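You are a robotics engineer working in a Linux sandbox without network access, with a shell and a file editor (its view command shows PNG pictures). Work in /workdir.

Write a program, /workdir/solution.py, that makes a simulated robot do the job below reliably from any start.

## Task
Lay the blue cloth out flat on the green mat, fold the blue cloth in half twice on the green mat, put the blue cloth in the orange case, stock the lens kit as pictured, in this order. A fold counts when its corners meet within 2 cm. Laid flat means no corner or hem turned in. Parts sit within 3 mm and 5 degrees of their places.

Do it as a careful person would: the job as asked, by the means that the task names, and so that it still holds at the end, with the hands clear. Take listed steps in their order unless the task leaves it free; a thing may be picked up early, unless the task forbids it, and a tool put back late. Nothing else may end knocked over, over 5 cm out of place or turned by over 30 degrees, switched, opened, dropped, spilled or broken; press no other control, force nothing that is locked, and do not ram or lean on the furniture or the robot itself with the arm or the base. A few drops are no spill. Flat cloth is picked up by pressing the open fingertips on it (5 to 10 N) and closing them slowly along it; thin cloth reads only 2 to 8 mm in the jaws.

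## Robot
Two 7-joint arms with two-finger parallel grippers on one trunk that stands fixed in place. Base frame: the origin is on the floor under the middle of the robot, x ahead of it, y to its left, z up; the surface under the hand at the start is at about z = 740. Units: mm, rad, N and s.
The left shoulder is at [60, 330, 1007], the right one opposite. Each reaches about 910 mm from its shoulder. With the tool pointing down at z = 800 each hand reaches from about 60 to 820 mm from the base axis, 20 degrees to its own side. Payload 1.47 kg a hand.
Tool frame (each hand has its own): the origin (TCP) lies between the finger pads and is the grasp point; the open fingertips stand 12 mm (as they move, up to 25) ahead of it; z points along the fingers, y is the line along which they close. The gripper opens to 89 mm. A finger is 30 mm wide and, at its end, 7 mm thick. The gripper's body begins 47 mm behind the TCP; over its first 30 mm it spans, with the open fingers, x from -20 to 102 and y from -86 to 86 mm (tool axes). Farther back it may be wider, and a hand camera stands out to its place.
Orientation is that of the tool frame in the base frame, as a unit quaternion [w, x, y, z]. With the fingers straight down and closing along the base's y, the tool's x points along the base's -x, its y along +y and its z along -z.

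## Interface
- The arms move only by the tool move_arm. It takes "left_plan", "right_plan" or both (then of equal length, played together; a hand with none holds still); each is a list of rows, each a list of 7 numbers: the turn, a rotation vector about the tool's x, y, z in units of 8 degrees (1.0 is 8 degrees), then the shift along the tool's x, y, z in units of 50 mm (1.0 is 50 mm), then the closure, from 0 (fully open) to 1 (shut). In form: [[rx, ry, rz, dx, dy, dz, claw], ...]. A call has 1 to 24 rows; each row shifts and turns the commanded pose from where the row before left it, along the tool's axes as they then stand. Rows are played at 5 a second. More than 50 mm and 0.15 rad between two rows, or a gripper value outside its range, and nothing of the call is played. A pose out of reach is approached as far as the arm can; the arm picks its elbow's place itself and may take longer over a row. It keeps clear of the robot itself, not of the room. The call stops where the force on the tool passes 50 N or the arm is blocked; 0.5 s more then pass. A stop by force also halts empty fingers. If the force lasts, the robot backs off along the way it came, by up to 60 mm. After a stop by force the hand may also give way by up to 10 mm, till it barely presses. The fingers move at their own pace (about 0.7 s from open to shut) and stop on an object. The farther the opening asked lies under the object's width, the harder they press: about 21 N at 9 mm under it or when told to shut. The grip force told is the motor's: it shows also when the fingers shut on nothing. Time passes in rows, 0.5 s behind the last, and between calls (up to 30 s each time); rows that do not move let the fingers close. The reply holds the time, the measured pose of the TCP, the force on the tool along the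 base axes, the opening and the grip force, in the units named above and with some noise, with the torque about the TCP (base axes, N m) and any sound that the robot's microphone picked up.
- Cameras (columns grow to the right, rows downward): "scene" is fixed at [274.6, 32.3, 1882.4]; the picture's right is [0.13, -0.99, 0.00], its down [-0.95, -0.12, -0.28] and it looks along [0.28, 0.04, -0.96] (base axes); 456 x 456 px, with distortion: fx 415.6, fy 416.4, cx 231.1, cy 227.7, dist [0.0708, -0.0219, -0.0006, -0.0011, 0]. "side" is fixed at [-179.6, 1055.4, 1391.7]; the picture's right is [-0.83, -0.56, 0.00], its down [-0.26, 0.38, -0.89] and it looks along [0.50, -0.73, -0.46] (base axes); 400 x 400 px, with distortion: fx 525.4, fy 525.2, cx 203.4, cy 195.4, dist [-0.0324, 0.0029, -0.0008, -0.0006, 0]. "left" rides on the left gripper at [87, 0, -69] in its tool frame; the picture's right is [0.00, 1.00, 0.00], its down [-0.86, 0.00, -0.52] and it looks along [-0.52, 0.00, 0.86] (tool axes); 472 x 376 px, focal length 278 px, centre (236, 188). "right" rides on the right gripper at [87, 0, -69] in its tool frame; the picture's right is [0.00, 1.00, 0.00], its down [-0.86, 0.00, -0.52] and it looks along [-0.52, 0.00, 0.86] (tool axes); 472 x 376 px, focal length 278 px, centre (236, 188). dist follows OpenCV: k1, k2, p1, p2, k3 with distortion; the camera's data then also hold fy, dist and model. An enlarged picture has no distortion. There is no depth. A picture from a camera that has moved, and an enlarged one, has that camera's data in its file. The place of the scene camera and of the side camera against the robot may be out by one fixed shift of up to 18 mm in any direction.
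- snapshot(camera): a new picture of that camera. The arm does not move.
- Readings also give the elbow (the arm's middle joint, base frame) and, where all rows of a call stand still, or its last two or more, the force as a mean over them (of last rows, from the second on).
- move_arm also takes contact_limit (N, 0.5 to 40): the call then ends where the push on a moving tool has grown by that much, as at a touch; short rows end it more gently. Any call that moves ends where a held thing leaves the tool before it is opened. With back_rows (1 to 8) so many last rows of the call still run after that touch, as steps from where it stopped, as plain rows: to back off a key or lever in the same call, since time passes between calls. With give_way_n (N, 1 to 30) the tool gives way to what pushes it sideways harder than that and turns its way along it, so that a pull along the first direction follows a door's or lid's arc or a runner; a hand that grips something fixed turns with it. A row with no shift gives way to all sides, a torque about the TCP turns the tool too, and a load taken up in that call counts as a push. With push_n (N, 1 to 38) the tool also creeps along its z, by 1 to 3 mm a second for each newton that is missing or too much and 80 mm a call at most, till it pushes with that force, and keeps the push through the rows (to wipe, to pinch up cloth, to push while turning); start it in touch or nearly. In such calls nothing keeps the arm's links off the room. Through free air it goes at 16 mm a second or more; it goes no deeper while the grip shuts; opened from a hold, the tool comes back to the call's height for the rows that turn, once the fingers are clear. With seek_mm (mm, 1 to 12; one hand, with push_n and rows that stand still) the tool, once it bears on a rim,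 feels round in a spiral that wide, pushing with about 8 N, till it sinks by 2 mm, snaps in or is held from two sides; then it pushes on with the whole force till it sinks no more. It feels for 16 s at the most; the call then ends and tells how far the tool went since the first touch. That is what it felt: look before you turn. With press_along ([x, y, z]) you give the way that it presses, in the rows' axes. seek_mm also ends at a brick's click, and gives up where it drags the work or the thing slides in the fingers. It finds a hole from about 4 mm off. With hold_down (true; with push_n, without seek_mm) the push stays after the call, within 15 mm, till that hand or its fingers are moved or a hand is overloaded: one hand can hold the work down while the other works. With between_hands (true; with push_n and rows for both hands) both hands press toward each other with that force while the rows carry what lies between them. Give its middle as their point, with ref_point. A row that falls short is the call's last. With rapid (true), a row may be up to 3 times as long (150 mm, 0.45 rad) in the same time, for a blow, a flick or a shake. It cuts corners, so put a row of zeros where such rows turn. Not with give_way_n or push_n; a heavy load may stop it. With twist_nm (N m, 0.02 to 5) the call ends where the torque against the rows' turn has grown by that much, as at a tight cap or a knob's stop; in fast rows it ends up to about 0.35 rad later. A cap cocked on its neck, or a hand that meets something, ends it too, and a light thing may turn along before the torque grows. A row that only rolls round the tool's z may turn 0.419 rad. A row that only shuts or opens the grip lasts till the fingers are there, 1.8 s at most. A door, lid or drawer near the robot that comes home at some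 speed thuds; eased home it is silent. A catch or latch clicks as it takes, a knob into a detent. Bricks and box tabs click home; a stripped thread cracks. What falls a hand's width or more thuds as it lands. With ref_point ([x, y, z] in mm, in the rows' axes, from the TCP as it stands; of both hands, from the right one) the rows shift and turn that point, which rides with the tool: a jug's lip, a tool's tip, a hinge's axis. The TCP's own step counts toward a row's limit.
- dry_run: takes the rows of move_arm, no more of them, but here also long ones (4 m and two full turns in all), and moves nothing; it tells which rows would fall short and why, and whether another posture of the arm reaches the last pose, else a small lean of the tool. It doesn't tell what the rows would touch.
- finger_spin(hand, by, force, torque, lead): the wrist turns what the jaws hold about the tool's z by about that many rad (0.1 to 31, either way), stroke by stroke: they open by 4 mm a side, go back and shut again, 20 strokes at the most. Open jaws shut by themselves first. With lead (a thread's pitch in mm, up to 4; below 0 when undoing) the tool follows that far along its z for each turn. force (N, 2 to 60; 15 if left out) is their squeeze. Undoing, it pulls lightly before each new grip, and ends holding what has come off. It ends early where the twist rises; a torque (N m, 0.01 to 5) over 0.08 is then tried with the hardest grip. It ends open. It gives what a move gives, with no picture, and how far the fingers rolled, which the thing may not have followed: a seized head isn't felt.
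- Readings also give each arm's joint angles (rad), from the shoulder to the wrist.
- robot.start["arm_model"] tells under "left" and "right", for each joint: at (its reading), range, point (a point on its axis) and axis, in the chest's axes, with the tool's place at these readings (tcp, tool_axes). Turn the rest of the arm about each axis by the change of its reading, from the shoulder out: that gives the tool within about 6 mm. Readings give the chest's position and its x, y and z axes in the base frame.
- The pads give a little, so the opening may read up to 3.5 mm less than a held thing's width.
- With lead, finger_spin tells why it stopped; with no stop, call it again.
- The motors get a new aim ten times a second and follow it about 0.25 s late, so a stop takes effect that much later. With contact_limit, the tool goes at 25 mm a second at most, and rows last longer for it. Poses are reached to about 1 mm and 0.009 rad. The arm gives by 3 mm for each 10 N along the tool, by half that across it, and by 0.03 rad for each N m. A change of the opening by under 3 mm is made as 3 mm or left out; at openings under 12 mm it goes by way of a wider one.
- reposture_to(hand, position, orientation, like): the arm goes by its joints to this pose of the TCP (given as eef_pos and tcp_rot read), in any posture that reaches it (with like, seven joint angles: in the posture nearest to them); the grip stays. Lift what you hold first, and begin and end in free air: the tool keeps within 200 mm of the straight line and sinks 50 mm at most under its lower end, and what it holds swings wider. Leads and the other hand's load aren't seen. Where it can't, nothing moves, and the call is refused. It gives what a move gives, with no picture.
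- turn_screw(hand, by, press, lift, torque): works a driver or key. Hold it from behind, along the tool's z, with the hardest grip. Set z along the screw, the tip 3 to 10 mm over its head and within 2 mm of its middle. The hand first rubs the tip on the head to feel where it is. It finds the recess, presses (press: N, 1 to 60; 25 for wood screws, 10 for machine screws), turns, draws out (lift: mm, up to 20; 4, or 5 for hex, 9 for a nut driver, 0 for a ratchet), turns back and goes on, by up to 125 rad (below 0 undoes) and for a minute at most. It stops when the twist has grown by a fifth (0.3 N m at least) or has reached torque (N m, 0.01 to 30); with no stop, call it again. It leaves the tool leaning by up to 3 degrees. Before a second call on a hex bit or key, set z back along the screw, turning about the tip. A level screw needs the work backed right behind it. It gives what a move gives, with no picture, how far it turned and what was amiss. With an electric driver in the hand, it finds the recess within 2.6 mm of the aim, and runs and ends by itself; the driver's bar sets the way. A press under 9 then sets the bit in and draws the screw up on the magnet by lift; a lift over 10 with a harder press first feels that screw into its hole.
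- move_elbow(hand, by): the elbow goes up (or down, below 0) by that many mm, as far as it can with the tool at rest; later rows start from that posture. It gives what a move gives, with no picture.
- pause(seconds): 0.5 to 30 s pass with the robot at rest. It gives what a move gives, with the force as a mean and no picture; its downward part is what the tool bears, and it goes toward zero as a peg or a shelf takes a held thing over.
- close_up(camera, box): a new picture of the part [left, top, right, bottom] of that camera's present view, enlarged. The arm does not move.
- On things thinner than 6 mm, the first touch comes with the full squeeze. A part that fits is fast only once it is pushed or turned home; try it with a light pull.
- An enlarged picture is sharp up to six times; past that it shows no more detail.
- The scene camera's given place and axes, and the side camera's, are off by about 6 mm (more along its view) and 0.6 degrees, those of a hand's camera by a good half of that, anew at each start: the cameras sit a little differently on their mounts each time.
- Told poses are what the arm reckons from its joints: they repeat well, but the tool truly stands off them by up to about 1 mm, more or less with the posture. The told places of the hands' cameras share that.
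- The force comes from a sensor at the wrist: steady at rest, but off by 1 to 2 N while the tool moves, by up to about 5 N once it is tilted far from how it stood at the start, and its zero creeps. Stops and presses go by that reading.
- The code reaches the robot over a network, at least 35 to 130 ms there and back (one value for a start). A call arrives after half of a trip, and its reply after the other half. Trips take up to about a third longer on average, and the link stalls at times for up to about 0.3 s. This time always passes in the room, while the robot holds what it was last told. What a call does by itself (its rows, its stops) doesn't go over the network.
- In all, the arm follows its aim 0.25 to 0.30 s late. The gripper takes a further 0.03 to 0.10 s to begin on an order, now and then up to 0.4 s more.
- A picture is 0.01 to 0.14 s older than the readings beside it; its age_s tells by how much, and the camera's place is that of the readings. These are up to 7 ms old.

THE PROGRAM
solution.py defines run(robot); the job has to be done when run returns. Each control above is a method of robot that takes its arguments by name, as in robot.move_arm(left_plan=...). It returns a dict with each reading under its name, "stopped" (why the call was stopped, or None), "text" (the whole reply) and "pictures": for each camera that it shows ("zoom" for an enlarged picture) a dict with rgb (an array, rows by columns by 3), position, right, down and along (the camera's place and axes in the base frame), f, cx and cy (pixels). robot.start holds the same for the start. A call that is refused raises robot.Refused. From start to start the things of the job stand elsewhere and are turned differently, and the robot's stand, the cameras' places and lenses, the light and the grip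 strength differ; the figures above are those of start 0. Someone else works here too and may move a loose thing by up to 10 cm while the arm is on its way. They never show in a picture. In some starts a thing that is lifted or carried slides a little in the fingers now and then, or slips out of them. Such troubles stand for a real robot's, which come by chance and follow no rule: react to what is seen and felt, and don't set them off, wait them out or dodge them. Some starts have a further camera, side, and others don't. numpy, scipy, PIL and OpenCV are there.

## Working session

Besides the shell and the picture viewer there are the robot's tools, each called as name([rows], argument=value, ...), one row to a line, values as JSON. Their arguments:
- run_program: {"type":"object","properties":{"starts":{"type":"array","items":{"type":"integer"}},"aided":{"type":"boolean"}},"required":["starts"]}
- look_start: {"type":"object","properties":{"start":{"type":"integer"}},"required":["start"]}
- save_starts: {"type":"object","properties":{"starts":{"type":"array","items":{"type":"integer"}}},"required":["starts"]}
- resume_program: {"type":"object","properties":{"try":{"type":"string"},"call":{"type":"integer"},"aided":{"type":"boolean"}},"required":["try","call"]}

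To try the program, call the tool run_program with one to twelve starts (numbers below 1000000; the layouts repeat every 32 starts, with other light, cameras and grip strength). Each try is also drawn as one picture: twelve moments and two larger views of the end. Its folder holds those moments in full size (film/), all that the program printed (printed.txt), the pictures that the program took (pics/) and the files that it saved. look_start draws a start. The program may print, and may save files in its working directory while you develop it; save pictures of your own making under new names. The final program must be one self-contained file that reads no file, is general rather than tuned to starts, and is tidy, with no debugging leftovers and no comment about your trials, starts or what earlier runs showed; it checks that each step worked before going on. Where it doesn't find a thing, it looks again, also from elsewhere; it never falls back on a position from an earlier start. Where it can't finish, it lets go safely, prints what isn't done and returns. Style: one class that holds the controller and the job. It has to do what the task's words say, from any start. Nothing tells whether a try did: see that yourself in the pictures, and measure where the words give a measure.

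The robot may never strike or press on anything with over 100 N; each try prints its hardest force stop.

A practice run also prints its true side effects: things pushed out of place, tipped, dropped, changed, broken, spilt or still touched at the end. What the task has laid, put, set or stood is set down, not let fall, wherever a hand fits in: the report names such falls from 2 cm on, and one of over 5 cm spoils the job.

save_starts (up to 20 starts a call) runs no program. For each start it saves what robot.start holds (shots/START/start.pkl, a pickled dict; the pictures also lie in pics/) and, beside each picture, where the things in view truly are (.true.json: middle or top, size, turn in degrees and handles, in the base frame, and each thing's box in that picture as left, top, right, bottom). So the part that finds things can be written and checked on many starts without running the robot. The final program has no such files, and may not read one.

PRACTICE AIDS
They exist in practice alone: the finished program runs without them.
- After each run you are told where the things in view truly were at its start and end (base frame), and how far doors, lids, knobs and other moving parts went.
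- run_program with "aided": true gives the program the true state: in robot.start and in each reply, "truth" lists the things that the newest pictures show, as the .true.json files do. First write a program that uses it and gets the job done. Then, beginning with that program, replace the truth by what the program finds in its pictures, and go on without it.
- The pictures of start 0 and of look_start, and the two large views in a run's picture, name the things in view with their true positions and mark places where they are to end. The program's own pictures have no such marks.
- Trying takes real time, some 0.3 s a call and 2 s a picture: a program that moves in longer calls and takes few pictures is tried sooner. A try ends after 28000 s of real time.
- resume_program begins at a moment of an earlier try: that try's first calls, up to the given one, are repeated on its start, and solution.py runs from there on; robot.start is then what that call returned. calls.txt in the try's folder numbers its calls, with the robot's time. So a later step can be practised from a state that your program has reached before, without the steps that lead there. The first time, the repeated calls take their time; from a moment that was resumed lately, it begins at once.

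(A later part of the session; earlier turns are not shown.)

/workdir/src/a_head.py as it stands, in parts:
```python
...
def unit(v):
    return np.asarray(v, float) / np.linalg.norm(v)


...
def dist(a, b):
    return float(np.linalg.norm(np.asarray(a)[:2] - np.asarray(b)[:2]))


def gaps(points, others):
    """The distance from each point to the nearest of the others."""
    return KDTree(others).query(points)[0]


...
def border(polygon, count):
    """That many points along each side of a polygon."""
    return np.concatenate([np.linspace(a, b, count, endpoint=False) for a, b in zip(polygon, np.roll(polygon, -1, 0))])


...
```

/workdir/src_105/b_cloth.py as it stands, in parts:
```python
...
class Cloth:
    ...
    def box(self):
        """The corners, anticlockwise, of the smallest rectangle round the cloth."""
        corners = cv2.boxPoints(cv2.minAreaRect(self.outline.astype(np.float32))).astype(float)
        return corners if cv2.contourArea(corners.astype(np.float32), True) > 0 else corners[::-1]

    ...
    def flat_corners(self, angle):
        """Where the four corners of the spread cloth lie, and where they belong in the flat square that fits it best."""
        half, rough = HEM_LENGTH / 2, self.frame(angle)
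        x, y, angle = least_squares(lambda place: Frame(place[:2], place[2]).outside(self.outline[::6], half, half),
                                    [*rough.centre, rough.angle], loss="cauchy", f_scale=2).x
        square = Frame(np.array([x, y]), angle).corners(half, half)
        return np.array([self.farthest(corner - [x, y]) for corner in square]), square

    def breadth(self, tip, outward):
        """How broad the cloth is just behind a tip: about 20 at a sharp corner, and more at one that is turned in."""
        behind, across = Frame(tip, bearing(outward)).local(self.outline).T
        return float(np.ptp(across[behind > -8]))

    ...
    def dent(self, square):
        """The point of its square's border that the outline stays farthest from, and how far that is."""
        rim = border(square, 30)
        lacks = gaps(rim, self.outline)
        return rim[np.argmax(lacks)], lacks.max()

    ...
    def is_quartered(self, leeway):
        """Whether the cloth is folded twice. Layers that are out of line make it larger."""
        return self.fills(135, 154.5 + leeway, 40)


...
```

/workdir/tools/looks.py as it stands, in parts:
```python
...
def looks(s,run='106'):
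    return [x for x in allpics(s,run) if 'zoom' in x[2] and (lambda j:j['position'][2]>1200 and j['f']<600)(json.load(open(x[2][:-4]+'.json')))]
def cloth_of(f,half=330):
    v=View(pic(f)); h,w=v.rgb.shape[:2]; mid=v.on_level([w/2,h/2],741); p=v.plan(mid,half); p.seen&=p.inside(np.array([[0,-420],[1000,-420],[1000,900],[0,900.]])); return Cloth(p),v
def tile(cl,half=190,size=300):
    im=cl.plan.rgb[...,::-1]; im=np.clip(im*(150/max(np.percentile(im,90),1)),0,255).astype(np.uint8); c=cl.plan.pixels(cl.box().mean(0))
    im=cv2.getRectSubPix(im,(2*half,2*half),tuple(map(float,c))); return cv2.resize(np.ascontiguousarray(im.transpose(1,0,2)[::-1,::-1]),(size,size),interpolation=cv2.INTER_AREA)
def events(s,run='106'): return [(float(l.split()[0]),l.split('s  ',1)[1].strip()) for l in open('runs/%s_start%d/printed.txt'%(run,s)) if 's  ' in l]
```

```bash
cd /workdir && cat src/h_cloth.py
```

```text
    # ------------------------------------------------------------------------------ holding cloth

    def look_at_cloth(self):
        """The whole cloth as seen from above. It is sought first where it was left."""
        places = [self.cloth_place, self.work.centre, self.case.centre, self.work.at(0, 250), self.case.centre - [200, 0]]
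        for _ in range(7):
            place = places.pop(0)
            hand, other = HANDS if place[1] > max(self.case.centre[1] + 110, -150) else HANDS[::-1]
            self.park(other)
            try:
                cloth = self.see_cloth(self.look_down(hand, place, 580, self.work.angle), place, 330)
            except Trouble:
                places.append(place)
                continue
            self.cloth_place = cloth.box().mean(0)
            if not cloth.cut_off or dist(place, self.cloth_place) < 20:
                return cloth
            places.insert(0, self.cloth_place)
        raise Trouble("the cloth is not to be seen")

    def cloth_below(self, hand):
        """The cloth as a hovering hand sees it round its fingertips."""
        return self.see_cloth(self.picture(hand), tip_of(self.pose(hand)), 220)

    def holds_cloth(self, hand):
        return 0.7 < self.width(hand) < 30 and self.opening[hand] == 0

    def check_hold(self, *hands):
        for hand in hands:
            if not self.holds_cloth(hand):
                raise Trouble(f"the {hand} hand does not hold the cloth")

    def touch_down(self, clear, poses):
        """Bring the fingertips down at these poses till they touch, from that height on gently."""
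        self.move(**{hand: self.way_to(hand, lifted(pose, clear)) for hand, pose in poses.items()})
        for hand, pose in poses.items():
            if not self.feel(hand, lifted(pose, -14), 2.5):
                raise Trouble("the fingers did not meet the table")

    def pinch(self, span=PINCH_SPAN, clear=20.0, drift=(0, 0), **poses):
        """Press the open fingertips on the cloth at these poses and gather it between them, drifting meanwhile."""
        self.opening.update({hand: span for hand in poses})
        self.touch_down(clear, poses)
        for _ in range(3):
            if max(tip_of(self.pose(hand))[2] for hand in poses) > TABLE + 5:
                self.play({hand: [self.row(hand)] * 3 for hand in poses}, push_n=7)
        rows = {hand: [self.row(hand)] * 2 for hand in poses}
        for opening in np.linspace(span, 0, 10)[1:]:
            for hand in poses:
                self.opening[hand] = opening
                rows[hand].append(self.row(hand, shift=[*drift, 0] @ self.axes(hand) / 9))
        self.play({hand: rows[hand] + [self.row(hand)] * 2 for hand in poses}, push_n=7)
        for _ in range(2):
            if max(map(self.width, poses)) > 14:
                self.play({hand: [self.row(hand)] * 3 for hand in poses}, push_n=7)
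        self.move(step=15, **{hand: self.raised(hand, 25) for hand in poses})
        self.check_hold(*poses)

    def can_pinch(self, point):
        """Whether the fingers have level ground round a point: on the mat, or on the floor of the case."""
        return point[0] > self.front + 28 and (self.case.outside(point, *CASE_HALF) > 38 or self.compartment().outside(point, 58, 58) < 0)

    def least_tilts(self, span):
        """How much the hands have to lean apart with their fingertips that far from each other."""
        return {hand: tilt * (span < self.CLOSE) for hand, tilt in self.LEAN_APART.items()}

    def edge_pose(self, hand, point, along, inward, least_tilt, span=PINCH_SPAN):
        """The pose for a pinch that makes a tuck along the hem, just beyond a point of it."""
        point = point + 18 * along + (self.HEM + span / 2) * inward
        yaw = nearest(bearing(along), self.work.angle + 90, 180)
        tilt, margin = self.lean_for(hand, yaw, point)
        if margin < 8 or not self.can_pinch(point):
            raise Trouble(f"the hem is out of the {hand} hand's reach")
        return tip_pose(point, 0, yaw, max(tilt, least_tilt, key=abs))

    def carry(self, frame, sides, stations, step):
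        """Take the hands abreast through stations (ahead, height, roll) of a place."""
        def poses(hand, tilt):
            return [tip_pose(frame.at(ahead, sides[hand]), height, frame.angle + 90, tilt, roll) for ahead, height, roll in stations]

        tilts = self.least_tilts(sides["left"] - sides["right"])
        tilts["right"] = max(np.arange(np.clip(self.pose("right")[4], tilts["right"], 40), 41, 2),
                             key=lambda tilt: min(20, *(reach_margin("right", pose) for pose in poses("right", tilt))))
        self.move(step=step, **{hand: [within_reach(hand, pose) for pose in poses(hand, tilts[hand])] for hand in HANDS})
        self.check_hold(*sides)

    def hang(self, stations):
        """Lift the cloth by both hands and draw it taut between them; tell where they then are."""
        right, span = -122, dist(*(tip_of(self.pose(hand)) for hand in HANDS))
        self.carry(self.work, {"right": right, "left": right + max(span - 30, 175)}, stations, 30)
        pose = self.pose("left")
        pose[:2] += (right + 400 - self.work.local(tip_of(pose))[1]) * self.work.left
        self.feel("left", pose, 2.5)
        self.check_hold(*HANDS)
        return {"right": right, "left": self.work.local(tip_of(self.pose("left")))[1] - 5}

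    def shake(self):
        """Flap the hanging cloth, so that what clings to it falls free."""
        swings = [35, 35, -35, -35, 35, 35, -35, -35, 0, 0, 0]
        self.play({hand: [self.row(hand, shift=[*swing * self.work.ahead, 0] @ self.axes(hand)) for swing in swings] for hand in HANDS})
        self.check_hold(*HANDS)

    def lay_away(self):
        """Hang the cloth and lay it down away from the robot, so that its free edge lies near."""
        sides = self.hang([(-90, 300, 0), (-245, 300, 0)])
        self.note("span", sides["left"] - sides["right"], self.width("left"), self.width("right"))
        self.shake()
        self.carry(self.work, sides, [(-245, 280, 0), (-100, 210, 0), (115, 25, 0)], 25)
        self.free_side = NEAR

    def lay_toward(self):
        """Hang the cloth and lay it down toward the robot, so that its free edge lies far."""
        sides = self.hang([(-40, 280, -15), (130, 280, -35)])
        self.carry(self.work, sides, [(130, 255, -35), (40, 215, -35), (-110, 70, -20), (-160, 35, 0)], 20)
        self.free_side = FAR

    def slide(self, strokes_by_hand):
        """Press the shut fingertips on the cloth and slide its top layer. A stroke is a point, a shift and a yaw."""
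        points, shifts, _ = zip(*strokes_by_hand.values())
        tilts = self.least_tilts(dist(*points) if len(points) > 1 else np.inf)
        poses = {hand: tip_pose(point, 0, yaw, max(self.lean_for(hand, yaw, point, point + shift)[0], tilts[hand], key=abs))
                 for hand, (point, shift, yaw) in strokes_by_hand.items()}
        self.opening.update({hand: 0 for hand in poses})
        self.touch_down(25, poses)
        steps = int(np.linalg.norm(shifts, axis=1).max() / 9) + 2
        self.play({hand: [self.row(hand)] * 2 + [self.row(hand, shift=[*shift / steps, 0] @ self.axes(hand))] * steps + [self.row(hand)]
                   for hand, shift in zip(poses, shifts)}, push_n=3)
        self.move(**{hand: self.raised(hand, 130) for hand in poses})

    def drag(self, cloth, side):
        """Slide the spread cloth by two corners; this pulls out ridges and tucks behind them."""
        work = self.work
        length = np.clip(CLOTH_SIDE / 2 - np.max(work.local(cloth.outline)[:, 0] * side), 65, 140)
        outwards = {hand: side * work.ahead + left * work.left for hand, left in SIDE.items()}
        points = {hand: cloth.farthest(outward) - 20 * outward for hand, outward in outwards.items()}
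        if side == NEAR:
            length = min(length, min(point[0] for point in points.values()) - self.front - 28)
        if length > 25:
            self.slide({hand: (points[hand], length * (side * work.ahead + 0.04 * left * work.left), work.angle + 90)
                        for hand, left in SIDE.items()})

    def widen(self, ends, again):
        """Slide the two ends of the free hem apart; this pulls out the pleats that cross it.

        If that has to be done again, a side is likely turned over. Fingers farther in roll that back.
        """
        along, lack = unit(ends["left"] - ends["right"]), HEM_LENGTH - dist(*ends.values())
        inset, stroke = (16 + min(0.6 * lack, 26), min(lack, 50)) if again and lack < 75 else (16, 0.55 * lack)
        self.slide({hand: (ends[hand] - inset * left * along + 16 * self.free_side * perp(along), stroke * left * along, self.work.angle + 90)
                    for hand, left in SIDE.items()})

    def stretch(self, tips, square):
        """Slide the corner that lies worst, and the one opposite, out to where they belong."""
        worst = np.argmax(np.linalg.norm(square - tips, axis=1))
        pair, strokes_by_hand = sorted([worst, (worst + 2) % 4], key=lambda index: -square[index] @ self.work.left), {}
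        for hand, index in zip(HANDS, pair):
            outward = unit(square[index] - square.mean(0))
            yaw = nearest(bearing(outward) + 90, azimuth(hand, tips[index]), 180)
            strokes_by_hand[hand] = tips[index] - 16 * outward, square[index] - tips[index] + 3 * outward, yaw
        self.slide(strokes_by_hand)

    def turn_out(self, hand, edge, inward, lack, yaw):
        """Lift the spread cloth near its edge till what is turned in there hangs free, and lay that out again."""
        span, length = 40.0, np.clip(2 * lack + 8, 30, 75)
        point = edge + (max(length - lack, 20) + span / 2) * inward
        tilt = self.lean_for(hand, yaw, point, point - length * inward)[0]
        self.pinch(span, 25, **{hand: tip_pose(point, 0, yaw, tilt)})
        arc = [(-0.6 * length, length + 22), (-0.45 * length, length - 3), (0.1 * length, 0.6 * length), (0.4 * length, 10)]
        self.move(step=10, **{hand: [tip_pose(point + run * inward, height, yaw, tilt) for run, height in arc]})
        self.feel(hand, lifted(self.pose(hand), -24), 2.5)
        rows = []
        for opening in np.linspace(0, span, 9):
            self.opening[hand] = opening
            rows.append(self.row(hand, shift=[*-span / 18 * inward, 0] @ self.axes(hand)))
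        self.play({hand: rows + [self.row(hand)] * 2}, push_n=5)
        self.move(**{hand: self.raised(hand, 130)})

    def smooth(self, cloth):
        """Pull the cloth out where it lacks most. Where a corner is blunt or a pull did not help, it is turned in there.

        Tell whether that could be tried: a deep tuck comes out only when the cloth is hung from its other side.
        """
        tips, square = cloth.flat_corners(self.work.angle)
        tip, corner = max(zip(tips, square), key=lambda pair: dist(*pair))
        place, lack = cloth.dent(square)
        at_corner = dist(tip, corner) > max(0.6 * lack, 5)
        if at_corner:
            place = corner
        edge, inward = cloth.along_outline(place)
        lack, (last_place, last_lack, was_lifted) = dist(edge, place), self.last_dent
        if dist(place, last_place) < 70:
            lift = not was_lifted and lack > 0.6 * last_lack
        else:
            lift = at_corner and lack > 7 and cloth.breadth(tip, unit(corner - square.mean(0))) > 33
        self.last_dent = place, lack, lift
        self.note("lift" if lift else "y" if at_corner else "hem", lack)
        if lift and lack > 26:
            self.free_side = NEAR if self.work.local(place)[0] > 0 else FAR
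            return False
        if at_corner and not lift:
            self.stretch(tips, square)
            return True
        hand, other = sorted(HANDS, key=lambda hand: dist(SHOULDER[hand], edge))
        yaw = nearest(bearing(inward) + 90, azimuth(hand, edge), 180)
        self.park(other)
        if lift:
            self.turn_out(hand, edge, inward, lack, yaw)
        else:
            self.slide({hand: (edge + 10 * inward, -(lack + 2) * inward, yaw)})
        return True

    def slip_off(self, *hands):
        """Open the leaning fingers a little and draw them back off the cloth."""
        self.set_jaws(**{hand: 24 for hand in hands})
        self.move(step=15, within=35, **{hand: self.pose(hand) - [*45 * self.axes(hand)[:, 2], 0, 0, 0] for hand in hands})

    def put_cloth_down(self):
        """Lay whatever the hands hold of the cloth on the mat, let go, and lift the hands clear."""
        work, holding = self.work, [hand for hand in HANDS if self.holds_cloth(hand)]
        crowded = self.state.get("stopped") or "other arm" in self.state.get("text", "")
        if any(tip_of(self.pose(hand))[2] > TABLE + 45 for hand in holding):
            hand, other = HANDS if "left" in holding else HANDS[::-1]
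            self.set_jaws(**{other: FULL_OPENING})
            self.step_aside(other)
            self.park(other)
            stations = [(-130, 400), (-110, 280), (70, 20)]
            self.move(step=30, **{hand: [self.raised(hand, 350)] + [self.reaching(hand, work.at(ahead, 0), height, work.angle + 45)
                                                                    for ahead, height in stations]})
            self.cloth_place, holding = work.centre, [hand]
        if holding:
            self.set_jaws(**{hand: self.PINCH_SPAN + 15 for hand in holding})
        if crowded:
            self.step_aside("right")
        low = [hand for hand in HANDS if tip_of(self.pose(hand))[2] < TABLE + 120]
        if low:
            self.move(**{hand: self.raised(hand, 130) for hand in low})
        self.opening.update({hand: FULL_OPENING for hand in HANDS})

    def free_hands(self):
        """Put the cloth down. Where the arms cannot lay it out, they just lower it."""
        try:
            self.put_cloth_down()
        except Trouble as trouble:
            self.tell(f"Putting the cloth down: {trouble}.")
            self.withdraw()

    # ------------------------------------------------------------------------------ laying flat

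    def take_anywhere(self, hand, cloth):
        """Lift the cloth, by its likeliest corner if the hand can get at that."""
        grips = [(corner.doubt, corner.point + np.clip(corner.clean - 18, 34, 46) * corner.inward, corner.inward)
                 for corner in cloth.corners]
        grips += [(20 + depth / 10, point + depth * inward, inward)
                  for depth in (30, 60) for point, inward in map(cloth.along_outline, cloth.outline[::45])]
        if self.corner_grip and cloth.plan.sample(cloth.mask, self.corner_grip[0]):
            grips.append((-1, *self.corner_grip))
        self.corner_grip = None
        for doubt, point, inward in sorted(grips, key=lambda grip: grip[0] + self.chance.uniform(0, 1)):
            yaw = nearest(bearing(inward) + 90, azimuth(hand, point) + 30 * SIDE[hand], 180)
            tilt, margin = self.lean_for(hand, yaw, point)
            if margin > 10 and self.can_pinch(point):
                self.note("doubt", doubt)
                self.pinch(clear=60, **{hand: tip_pose(point, 0, yaw, tilt)})
                return self.move(step=35, **{hand: self.raised(hand, 110)})
        raise Trouble("the cloth is out of reach")

    def draw_out(self, cloth):
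        """Hang the cloth from the left hand and lay it out in a line. What hung lowest, a corner, trails last."""
        work = self.work
        self.park("right")
        self.take_anywhere("left", cloth)
        stations = [(-80, -40, 310, 0), (-120, -175, 435, 0), (-115, -165, 400, 0), (60, 235, 25, -10)]
        way = [within_reach("left", tip_pose(work.at(ahead, side), height, work.angle + 60, tilt))
               for ahead, side, height, tilt in stations]
        self.move(step=35, left=way[:2])
        self.check_hold("left")
        self.move(step=25, left=way[2:])
        self.check_hold("left")

    def take_tail(self, cloth, tip):
        """Pinch the drawn out cloth with the right hand, close to its trailing tip."""
        yaw = self.work.angle + 66
        for point in cloth.grips_behind(tip):
            tilt, margin = self.lean_for("right", yaw, point) if self.can_pinch(point) else (0, 0)
            if margin > 10:
                return self.pinch(clear=35, right=tip_pose(point, 0, yaw, max(tilt, 22)))
        raise Trouble("the cloth is out of reach")

    def unfurl(self, cloth):
        """Take what hangs lowest with one hand after the other, till they hold neighbouring corners and the cloth falls open."""
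        work = self.work
        self.draw_out(cloth)
        held = tip_of(self.pose("left"))[:2]
        cloth = self.see_cloth(self.look_from("right", work.at(-90, -110), 360, work.at(-50, -10)), work.at(-40, 0), 250)
        tip = max(cloth.outline, key=lambda point: dist(point, held))
        self.note("length", dist(tip, held), self.width("left"))
        if dist(tip, held) < 240:
            self.cloth_place, self.corner_grip = (tip + held) / 2, (cloth.grips_behind(tip)[0], unit(held - tip))
            return
        self.take_tail(cloth, tip)
        for regrips_left in (1, 0):
            self.lay_away()
            self.set_jaws(left=self.PINCH_SPAN + 15)
            cloth = self.see_cloth(self.look_down("left", work.at(-20, 40), 520, work.angle), work.centre, 300)
            self.note("area", cloth.area / 900)
            held, tip = tip_of(self.pose("right"))[:2], cloth.farthest(0.2 * work.left - work.ahead)
            if (cloth.is_spread() or cloth.free_hem(work.angle, NEAR) or not regrips_left
                    or self.width("right") > self.BUNCHED or not 205 < dist(tip, held) < 310):
                return
            along = unit(held - tip)
            self.note("P", 0)
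            self.pinch(44, 30, left=self.edge_pose("left", tip, along, perp(along), 0, 44))

    def lay_anew(self, ends):
        """Take the cloth by the ends of its free edge and lay it down from the other side."""
        side = self.free_side
        along, tilts = unit(ends["left"] - ends["right"]), self.least_tilts(dist(*ends.values()) - 36)
        try:
            poses = {hand: self.edge_pose(hand, ends[hand], -left * along, side * perp(along), tilts[hand]) for hand, left in SIDE.items()}
        except Trouble:
            self.free_side = -side
            raise
        self.pinch(**poses)
        (self.lay_toward if side == NEAR else self.lay_away)()
        self.opening.update({hand: FULL_OPENING for hand in HANDS})
        self.move(step=10, **{hand: within_reach(hand, self.pose(hand) + [*(30 * side * self.work.ahead), 0, 0, 0, 0]) for hand in HANDS})

    def open_cloth(self, cloth, done):
        """One go at opening the cloth further. `done` names the goes since it was last gathered up; tell this one's name."""
        work, last = self.work, done[-1] if done else None
        self.cloth_place = work.centre
        if last != "smoothed":
            self.last_dent = np.zeros(2), 0.0, False
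        if self.case.outside(cloth.centre, *CASE_HALF) < 20:
            self.park("left")
            self.take_anywhere("right", cloth)
            return "gathered"
        hopeless = not cloth.is_spread() and (done.count("laid") > 3 or not cloth.free_hem(work.angle, self.free_side))
        if hopeless or last == "stuck" or done.count("laid") > 5:
            self.unfurl(cloth)
            return "gathered"
        if cloth.is_spread() and (last == "laid" or cloth.outline[:, 0].min() < self.front + 5):
            self.drag(cloth, self.free_side if last == "laid" else FAR)
            return "dragged"
        if (cloth.area > 0.8 * CLOTH_SIDE ** 2 and done[-9:] != ["smoothed"] * 9
                and dist(cloth.centre, work.centre) < 90 and self.lies_on_mat(cloth) and self.smooth(cloth)):
            return "smoothed"
        ends = cloth.free_hem(work.angle, self.free_side)
        if ends and dist(*ends.values()) < 262 and last != "widened" and all(map(self.can_pinch, ends.values())):
            self.widen(ends, "widened" in done)
            return "widened"
        self.lay_anew(ends or cloth.side_corners(cloth.frame(work.angle), self.free_side))
        return "laid"
```

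```bash
cd /workdir && grep -n "def is_flat" -A32 src/b_cloth.py; grep -n "def is_quartered" -A14 src/b_cloth.py; grep -n "def breadth" -A10 src/b_cloth.py; grep -h "corners show\|neatly" runs/106_start*/printed.txt | head -50; for d in runs/106_start*; do echo $d; grep -c . $d/printed.txt; grep "lies flat\|corners show\|neatly\|in the case\|Stopped" $d/printed.txt | cut -c1-80 | tr '\n' ';' ; echo; done
```

```text
179:    def is_flat(self, leeway):
180-        """Whether the cloth fills its whole square, with no corner or hem turned in."""
181-        tips, square = self.flat_corners(0)
182-        return not self.cut_off and np.linalg.norm(tips - square, axis=1).max() < 6 + leeway and self.dent(square)[1] < 5.5 + leeway
183-
184-    def fills(self, least, most, gap):
185-        """Whether the short and the long side of the cloth's box lie within these limits, and the cloth fills that box."""
186-        box = self.box()
187-        sides = np.sort([dist(box[0], box[1]), dist(box[1], box[2])])
188-        return not self.cut_off and (least < sides).all() and (sides < most).all() and gaps(border(box, 30), self.outline).max() < gap
189-
190-    def is_halved(self):
191-        return self.fills((138, 285), (158, 310), 24)
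192-
193-    def is_quartered(self, leeway):
194-        """Whether the cloth is folded twice. Layers that are out of line make it larger."""
195-        return self.fills(135, 154.5 + leeway, 40)
196-
197-
198-def layer_tips(view, corner):
199-    """The corners that show where the folded cloth is open, seen closely and aslant: the top layer's, then the outline's.
200-
201-    The edge of a layer shows as a thin line. Such lines fence in the smooth face of the top layer.
202-    """
203-    plan = view.plan(corner.centre, 55, TABLE + CASE_FLOOR, 0.2)
204-    r, g, b = np.moveaxis(cv2.GaussianBlur(plan.rgb.astype(np.float32), (0, 0), 1.5) + 2, -1, 0)
205-    blue = next(iter(plan.patches(((b - g) / (b + g) > 0.05) & ((b - r) / (b + r) > 0.1) & plan.seen, 600)), None)
206-    if blue is None:
207-        raise Trouble("the cloth does not lie where it did")
208-    light = np.log(plan.rgb[..., 1:].sum(-1) + 8.0)
209-    x, y, xx, yy, xy = (gaussian_filter(light, 1.3, order) for order in ((0, 1), (1, 0), (0, 2), (2, 0), (1, 1)))
210-    lines = gaussian_filter(np.hypot(np.abs(xx + yy) / 2 + np.hypot((xx - yy) / 2, xy), 0.4 * np.hypot(x, y)), 1.5)
211-    smooth = cv2.distanceTransform((blue & (lines < 2.1 * np.median(lines[blue]))).astype(np.uint8), cv2.DIST_L2, 5) * plan.step > 1.5
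193:    def is_quartered(self, leeway):
194-        """Whether the cloth is folded twice. Layers that are out of line make it larger."""
195-        return self.fills(135, 154.5 + leeway, 40)
196-
197-
198-def layer_tips(view, corner):
199-    """The corners that show where the folded cloth is open, seen closely and aslant: the top layer's, then the outline's.
200-
201-    The edge of a layer shows as a thin line. Such lines fence in the smooth face of the top layer.
202-    """
203-    plan = view.plan(corner.centre, 55, TABLE + CASE_FLOOR, 0.2)
204-    r, g, b = np.moveaxis(cv2.GaussianBlur(plan.rgb.astype(np.float32), (0, 0), 1.5) + 2, -1, 0)
205-    blue = next(iter(plan.patches(((b - g) / (b + g) > 0.05) & ((b - r) / (b + r) > 0.1) & plan.seen, 600)), None)
206-    if blue is None:
207-        raise Trouble("the cloth does not lie where it did")
152:    def breadth(self, tip, outward):
153-        """How broad the cloth is just behind a tip: about 20 at a sharp corner, and more at one that is turned in."""
154-        behind, across = Frame(tip, bearing(outward)).local(self.outline).T
155-        return float(np.ptp(across[behind > -8]))
156-
157-    def is_spread(self):
158-        return self.area > 0.73 * CLOTH_SIDE ** 2
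159-
160-    def free_hem(self, angle, side):
161-        """For each hand its end of a whole straight hem along the near or far side; None if none shows there.
162-
  480 s  The folded cloth's corners show 13 mm apart.
  524 s  The folded cloth's corners show 11 mm apart.
  755 s  The folded cloth's corners show 11 mm apart.
  795 s  The folded cloth's corners show 10 mm apart.
  840 s  The folded cloth's corners show 10 mm apart.
  478 s  The folded cloth's corners show 4 mm apart.
  516 s  The cloth does not lie neatly folded: it is opened again.
 1064 s  The folded cloth's corners show 28 mm apart.
 1064 s  The cloth does not lie neatly folded: it is opened again.
 1370 s  The cloth does not lie neatly folded: it is opened again.
 1604 s  The cloth does not lie neatly folded: it is opened again.
 2144 s  The folded cloth's corners show 13 mm apart.
 2185 s  The folded cloth's corners show 12 mm apart.
 1315 s  The folded cloth's corners show 7 mm apart.
 1353 s  The cloth does not lie neatly folded: it is opened again.
  665 s  The folded cloth's corners show 6 mm apart.
  706 s  The folded cloth's corners show 6 mm apart.
  463 s  The folded cloth's corners show 17 mm apart.
  463 s  The cloth does not lie neatly folded: it is opened again.
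  820 s  The cloth does not lie neatly folded: it is opened again.
 2058 s  The folded cloth's corners show 23 mm apart.
 2058 s  The cloth does not lie neatly folded: it is opened again.
 1750 s  The folded cloth's corners show 16 mm apart.
 1791 s  The folded cloth's corners show 16 mm apart.
 1033 s  The folded cloth's corners show 9 mm apart.
 1071 s  The cloth does not lie neatly folded: it is opened again.
 1403 s  The folded cloth's corners show 8 mm apart.
 1444 s  The folded cloth's corners show 10 mm apart.
 1589 s  The cloth does not lie neatly folded: it is opened again.
  508 s  The folded cloth's corners show 9 mm apart.
  547 s  The cloth does not lie neatly folded: it is opened again.
  884 s  The folded cloth's corners show 15 mm apart.
  922 s  The cloth does not lie neatly folded: it is opened again.
 1660 s  The folded cloth's corners show 7 mm apart.
 1699 s  The folded cloth's corners show 8 mm apart.
runs/106_start208
13
  380 s  The cloth lies flat.;  480 s  The folded cloth's corners show 13 mm apart.;  524 s  The folded cloth's corners show 11 mm apart.;  524 s  The cloth lies folded in the case.;  710 s  The cloth lies folded in the case, and the lens kit is stocked.;
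runs/106_start209
22
  650 s  The cloth lies flat.;  755 s  The folded cloth's corners show 11 mm apart.;  795 s  The folded cloth's corners show 10 mm apart.;  840 s  The folded cloth's corners show 10 mm apart.;  840 s  The cloth lies folded in the case.;  973 s  The cloth lies folded in the case, and the lens kit is stocked.;
runs/106_start210
54
  377 s  The cloth lies flat.;  478 s  The folded cloth's corners show 4 mm apart.;  516 s  The cloth does not lie neatly folded: it is opened again.;  961 s  The cloth lies flat.; 1064 s  The folded cloth's corners show 28 mm apart.; 1064 s  The cloth does not lie neatly folded: it is opened again.; 1284 s  The cloth lies flat.; 1370 s  The cloth does not lie neatly folded: it is opened again.; 1564 s  The cloth lies flat.; 1604 s  The cloth does not lie neatly folded: it is opened again.; 2001 s  The cloth lies flat.; 2144 s  The folded cloth's corners show 13 mm apart.; 2185 s  The folded cloth's corners show 12 mm apart.; 2185 s  The cloth lies folded in the case.; 2316 s  The cloth lies folded in the case, and the lens kit is stocked.;
runs/106_start211
43
 1211 s  The cloth lies flat.; 1315 s  The folded cloth's corners show 7 mm apart.; 1353 s  The cloth does not lie neatly folded: it is opened again.; 2080 s  Stopped because the cloth did not get folded and into the case in time.;
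runs/106_start212
21
  561 s  The cloth lies flat.;  665 s  The folded cloth's corners show 6 mm apart.;  706 s  The folded cloth's corners show 6 mm apart.;  706 s  The cloth lies folded in the case.;  830 s  The cloth lies folded in the case, and the lens kit is stocked.;
runs/106_start213
62
  325 s  The cloth lies flat.; 2005 s  Stopped because the cloth did not get folded and into the case in time.;
runs/106_start214
60
  366 s  The cloth lies flat.;  463 s  The folded cloth's corners show 17 mm apart.;  463 s  The cloth does not lie neatly folded: it is opened again.;  741 s  The cloth lies flat.;  820 s  The cloth does not lie neatly folded: it is opened again.; 1954 s  The cloth lies flat.; 2058 s  The folded cloth's corners show 23 mm apart.; 2058 s  The cloth does not lie neatly folded: it is opened again.; 2175 s  Stopped because the cloth did not get folded and into the case in time.;
runs/106_start215
48
 1644 s  The cloth lies flat.; 1750 s  The folded cloth's corners show 16 mm apart.; 1791 s  The folded cloth's corners show 16 mm apart.; 1791 s  The cloth lies folded in the case.; 1948 s  The cloth lies folded in the case, and the lens kit is stocked.;
runs/106_start216
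38
  309 s  The cloth lies flat.;  929 s  The cloth lies flat.; 1033 s  The folded cloth's corners show 9 mm apart.; 1071 s  The cloth does not lie neatly folded: it is opened again.; 1306 s  The cloth lies flat.; 1403 s  The folded cloth's corners show 8 mm apart.; 1444 s  The folded cloth's corners show 10 mm apart.; 1444 s  The cloth lies folded in the case.; 1569 s  The cloth lies folded in the case, and the lens kit is stocked.;
runs/106_start217
46
 1496 s  The cloth lies flat.; 1589 s  The cloth does not lie neatly folded: it is opened again.; 2028 s  Stopped because the cloth did not get folded and into the case in time.;
runs/106_start218
41
 2008 s  Stopped because the cloth did not get folded and into the case in time.;
runs/106_start219
45
  362 s  The cloth lies flat.;  508 s  The folded cloth's corners show 9 mm apart.;  547 s  The cloth does not lie neatly folded: it is opened again.;  782 s  The cloth lies flat.;  884 s  The folded cloth's corners show 15 mm apart.;  922 s  The cloth does not lie neatly folded: it is opened again.; 1554 s  The cloth lies flat.; 1660 s  The folded cloth's corners show 7 mm apart.; 1699 s  The folded cloth's corners show 8 mm apart.; 1699 s  The cloth lies folded in the case.; 1840 s  The cloth lies folded in the case, and the lens kit is stocked.;
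```

```bash
cd /workdir && cat tools/looks.py; sed -n 135,156p src/b_cloth.py
```

```text
import sys,glob,json,re,os
sys.path.insert(0,'/workdir/tools'); from mont import montage
exec(open('/workdir/solution_106.py').read())
def pic(f):
    j=json.load(open(f[:-4]+'.json')); j={k:np.array(v) if isinstance(v,list) else v for k,v in j.items()}; j['rgb']=cv2.imread(f)[...,::-1].copy(); return j
def allpics(s,run='106'):
    d='runs/%s_start%d'%(run,s); C=[(float(l.split()[1]),int(l.split()[0])) for l in open(d+'/calls.txt') if 'snapshot' in l or 'close_up' in l]
    F=[f for f in sorted(glob.glob(d+'/pics/*.png'),key=lambda f:int(os.path.basename(f).split('_')[0])) if not os.path.basename(f).startswith('000')]
    assert len(C)==len(F),(len(C),len(F))
    return [(t,n,f) for (t,n),f in zip(C,F)]
def looks(s,run='106'):
    return [x for x in allpics(s,run) if 'zoom' in x[2] and (lambda j:j['position'][2]>1200 and j['f']<600)(json.load(open(x[2][:-4]+'.json')))]
def cloth_of(f,half=330):
    v=View(pic(f)); h,w=v.rgb.shape[:2]; mid=v.on_level([w/2,h/2],741); p=v.plan(mid,half); p.seen&=p.inside(np.array([[0,-420],[1000,-420],[1000,900],[0,900.]])); return Cloth(p),v
def tile(cl,half=190,size=300):
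    im=cl.plan.rgb[...,::-1]; im=np.clip(im*(150/max(np.percentile(im,90),1)),0,255).astype(np.uint8); c=cl.plan.pixels(cl.box().mean(0))
    im=cv2.getRectSubPix(im,(2*half,2*half),tuple(map(float,c))); return cv2.resize(np.ascontiguousarray(im.transpose(1,0,2)[::-1,::-1]),(size,size),interpolation=cv2.INTER_AREA)
def events(s,run='106'): return [(float(l.split()[0]),l.split('s  ',1)[1].strip()) for l in open('runs/%s_start%d/printed.txt'%(run,s)) if 's  ' in l]
        reach = sign * local[np.abs(local[:, 1 - axis] - across) < 14, axis]
        if len(reach) < 10:
            raise Trouble("the cloth does not lie where it did")
        return sign * float(np.median(reach[reach > reach.max() - 10]))

    def side_corners(self, square, side):
        """For each hand, the corner at its end of the near or the far side."""
        return {hand: self.farthest(side * square.ahead + left * square.left) for hand, left in SIDE.items()}

    def flat_corners(self, angle):
        """Where the four corners of the spread cloth lie, and where they belong in the flat square that fits it best."""
        half, rough = HEM_LENGTH / 2, self.frame(angle)
        x, y, angle = least_squares(lambda place: Frame(place[:2], place[2]).outside(self.outline[::6], half, half),
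                                    [*rough.centre, rough.angle], loss="cauchy", f_scale=2).x
        square = Frame(np.array([x, y]), angle).corners(half, half)
        return np.array([self.farthest(corner - [x, y]) for corner in square]), square

    def breadth(self, tip, outward):
        """How broad the cloth is just behind a tip: about 20 at a sharp corner, and more at one that is turned in."""
        behind, across = Frame(tip, bearing(outward)).local(self.outline).T
        return float(np.ptp(across[behind > -8]))
```

```bash
cd /workdir && cat > tools/acc.py <<'E'
exec(open('/workdir/tools/looks.py').read())
from multiprocessing import Pool
def one(s):
    out=[]; L=looks(s); T=[]
    for t,e in events(s):
        if 'lies flat' in e or 'neatly' in e or 'corners show' in e:
            c=[x for x in L if x[0]<=t+0.6]
            if not c: continue
            try: cl,v=cloth_of(c[-1][2])
            except Exception as ex: out.append((s,t,e,'ERR')); continue
            if 'flat' in e:
                tips,sq=cl.flat_corners(0)
                out.append('%d %5d flat tips %s dent %.1f breadth %s'%(s,t,np.round(np.linalg.norm(tips-sq,axis=1),1),cl.dent(sq)[1],[round(cl.breadth(a,unit(b-sq.mean(0)))) for a,b in zip(tips,sq)]))
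            else:
                b=cl.box(); out.append('%d %5d %s sides %s gap %.0f'%(s,t,e[:45],np.round(np.sort([dist(b[0],b[1]),dist(b[1],b[2])]),1),gaps(border(b,30),cl.outline).max()))
    return out
with Pool(6) as p:
    for o in p.map(one,range(208,220)):
        for l in o: print(l)
E
timeout 100 python3 tools/acc.py
```

```text
208   380 flat tips [2.5 2.6 2.7 1.6] dent 3.7 breadth [18, 19, 20, 23]
208   480 The folded cloth's corners show 13 mm apart. sides [146.7 156.2] gap 9
208   524 The folded cloth's corners show 11 mm apart. sides [143.1 147.7] gap 18
209   650 flat tips [1.  0.7 2.7 2.1] dent 3.6 breadth [24, 19, 28, 22]
209   755 The folded cloth's corners show 11 mm apart. sides [148.2 155.5] gap 9
209   795 The folded cloth's corners show 10 mm apart. sides [149.9 155.4] gap 16
209   840 The folded cloth's corners show 10 mm apart. sides [149.1 151.3] gap 7
210   377 flat tips [4.  2.8 3.  5.6] dent 7.2 breadth [22, 16, 20, 19]
210   478 The folded cloth's corners show 4 mm apart. sides [151.8 159.1] gap 8
210   516 The cloth does not lie neatly folded: it is o sides [148.9 159.3] gap 19
210   961 flat tips [1.  5.3 1.3 4.8] dent 5.3 breadth [21, 18, 14, 19]
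210  1064 The folded cloth's corners show 28 mm apart. sides [152.9 153.8] gap 13
210  1064 The cloth does not lie neatly folded: it is o sides [152.9 153.8] gap 13
210  1284 flat tips [8.3 5.7 2.2 1.5] dent 8.7 breadth [18, 21, 22, 19]
210  1370 The cloth does not lie neatly folded: it is o sides [151.8 172.3] gap 13
210  1564 flat tips [1.3 5.2 6.  7.4] dent 8.7 breadth [22, 21, 19, 21]
210  1604 The cloth does not lie neatly folded: it is o sides [153.9 315.4] gap 17
210  2001 flat tips [3.2 2.4 5.  6.4] dent 8.0 breadth [25, 19, 23, 21]
210  2144 The folded cloth's corners show 13 mm apart. sides [150.6 157.9] gap 14
210  2185 The folded cloth's corners show 12 mm apart. sides [149.2 156. ] gap 15
211  1211 flat tips [3.5 0.4 1.  2.6] dent 3.5 breadth [24, 17, 18, 19]
211  1315 The folded cloth's corners show 7 mm apart. sides [144.7 156.1] gap 9
211  1353 The cloth does not lie neatly folded: it is o sides [147.8 157. ] gap 13
212   561 flat tips [3.7 4.3 3.4 3.2] dent 7.6 breadth [26, 19, 22, 18]
212   665 The folded cloth's corners show 6 mm apart. sides [151.5 161.3] gap 12
212   706 The folded cloth's corners show 6 mm apart. sides [147.9 152.8] gap 13
213   325 flat tips [2.1 3.1 0.6 2.9] dent 4.1 breadth [22, 20, 23, 16]
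214   366 flat tips [1.4 2.9 1.1 3.8] dent 3.7 breadth [22, 16, 19, 23]
214   463 The folded cloth's corners show 17 mm apart. sides [147.2 157.2] gap 9
214   463 The cloth does not lie neatly folded: it is o sides [147.2 157.2] gap 9
214   741 flat tips [0.2 4.3 2.5 1.1] dent 3.2 breadth [17, 18, 20, 18]
214   820 The cloth does not lie neatly folded: it is o sides [147.7 300. ] gap 28
214  1954 flat tips [7.7 9.4 5.3 0.5] dent 7.6 breadth [20, 36, 18, 20]
214  2058 The folded cloth's corners show 23 mm apart. sides [147.6 152.5] gap 6
214  2058 The cloth does not lie neatly folded: it is o sides [147.6 152.5] gap 6
215  1644 flat tips [5.6 2.1 8.3 2.1] dent 8.3 breadth [18, 23, 28, 23]
215  1750 The folded cloth's corners show 16 mm apart. sides [147.2 155.1] gap 9
215  1791 The folded cloth's corners show 16 mm apart. sides [151.2 152.8] gap 12
216   309 flat tips [1.4 2.9 2.7 4.7] dent 4.1 breadth [20, 17, 18, 17]
216   929 flat tips [1.7 3.7 0.4 2.1] dent 2.9 breadth [22, 22, 18, 19]
216  1033 The folded cloth's corners show 9 mm apart. sides [148.4 153. ] gap 7
216  1071 The cloth does not lie neatly folded: it is o sides [149.5 154.7] gap 12
216  1306 flat tips [2.  5.3 1.3 4.5] dent 5.2 breadth [24, 17, 20, 18]
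216  1403 The folded cloth's corners show 8 mm apart. sides [148.6 149.6] gap 6
216  1444 The folded cloth's corners show 10 mm apart. sides [145.4 147. ] gap 21
217  1496 flat tips [4.5 4.1 3.9 3.1] dent 4.5 breadth [25, 23, 24, 20]
217  1589 The cloth does not lie neatly folded: it is o sides [145.2 162.7] gap 20
219   362 flat tips [1.2 2.4 1.5 2.6] dent 4.4 breadth [19, 21, 20, 22]
219   508 The folded cloth's corners show 9 mm apart. sides [150.5 152.2] gap 8
219   547 The cloth does not lie neatly folded: it is o sides [147.1 153.3] gap 9
219   782 flat tips [2.1 3.9 1.  2.8] dent 4.9 breadth [18, 13, 24, 23]
219   884 The folded cloth's corners show 15 mm apart. sides [145.1 162. ] gap 14
219   922 The cloth does not lie neatly folded: it is o sides [144.2 155.1] gap 20
219  1554 flat tips [2.7 4.9 6.6 6.7] dent 6.3 breadth [20, 16, 35, 23]
219  1660 The folded cloth's corners show 7 mm apart. sides [149.3 152.9] gap 9
219  1699 The folded cloth's corners show 8 mm apart. sides [148.2 150.2] gap 16
```

```bash
cd /workdir && grep -n "def see_cloth" -A16 src/*.py | cut -d- -f3- ; grep -n "def compartment" -A5 src/*.py; sed -n 1,22p runs/106_start219/printed.txt; ls runs/106_start219; cat > tools/acc2.py <<'E'
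exec(open('/workdir/tools/looks.py').read())
T=[]
for s,t in ((219,547),(219,922),(216,1071),(211,1353),(210,516),(210,2185)):
    c=[x for x in looks(s) if x[0]<=t+0.6]; cl,v=cloth_of(c[-1][2]); print(s,t,c[-1][0],cl.cut_off,cl.is_quartered(0),cl.is_quartered(7)); T.append(tile(cl,150,400))
cv2.imwrite('/workdir/acc2.png',np.vstack([np.hstack(T[:3]),np.hstack(T[3:])]))
E
python3 tools/acc2.py
```

```text
src/f_look.py:125:    def see_cloth(self, view, middle, half):
        plan = view.plan(middle, half)
        plan.seen &= plan.inside(self.mat(0) + [[-500, 10], [0, 10], [0, 500], [-500, 500]]) | plan.inside(self.case.corners(*CASE_HALF))
        return Cloth(plan)

    # ------------------------------------------------------------------------------ planning

    def choose_work_place(self):
        """Where on the mat the flat cloth is to lie: clear of other things, and in reach of both hands."""
        options = []
        for angle in range(-40, 1, 5):
            half = CLOTH_SIDE / 2 * np.abs(heading(angle)).sum()
            for x in self.front + half + np.array([25, 50, 75]):
                for y in np.arange(self.left_edge - half - 40, -50, -15):
                    frame = Frame(np.array([x, y]), angle)
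                    room = frame.outside(self.obstacles, CLOTH_SIDE / 2, CLOTH_SIDE / 2).min() - 45
                    if room < -30:
src/f_look.py:165:    def compartment(self):
src/f_look.py-166-        return Frame(self.case.at(COMPARTMENT, 0), nearest(self.case.angle, -90, 90))
src/f_look.py-167-
src/f_look.py-168-    def course(self, start, crab):
src/f_look.py-169-        """The places and heights through which the fingers tow the folded cloth into the case, if it trails that much askew."""
src/f_look.py-170-        floor = self.compartment()
  159 s  The cloth covered 18% of its square and was gathered.
  270 s  The cloth covered 35% of its square and was gathered.
  311 s  The cloth covered 79% of its square and was laid.
  333 s  The cloth covered 80% of its square and was dragged.
  354 s  The cloth covered 94% of its square and was smoothed.
  362 s  The cloth lies flat.
  403 s  The cloth lies folded once.
  431 s  Handling the cloth: stopped in row 2 (left hand): the held thing left the tool; the commanded pose is now the measured one.
  435 s  Putting the cloth down: the left hand did not get to [418. -66. 895.].
  447 s  The cloth lies folded once.
  508 s  The folded cloth's corners show 9 mm apart.
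  547 s  The cloth does not lie neatly folded: it is opened again.
  562 s  The cloth covered 24% of its square and was gathered.
  682 s  The cloth covered 25% of its square and was gathered.
  724 s  The cloth covered 69% of its square and was laid.
  752 s  The cloth covered 78% of its square and was dragged.
  774 s  The cloth covered 93% of its square and was smoothed.
  782 s  The cloth lies flat.
  823 s  The cloth lies folded once.
  884 s  The folded cloth's corners show 15 mm apart.
  922 s  The cloth does not lie neatly folded: it is opened again.
  936 s  The cloth covered 23% of its square and was gathered.
calls.txt
film
film.png
pics
printed.txt
solution.py
219 547 547.4 False True True
219 922 921.6 False False True
216 1071 1070.9 False False True
211 1353 1353.1 False False True
210 516 516.0 False False True
210 2185 2180.6 False False True
```

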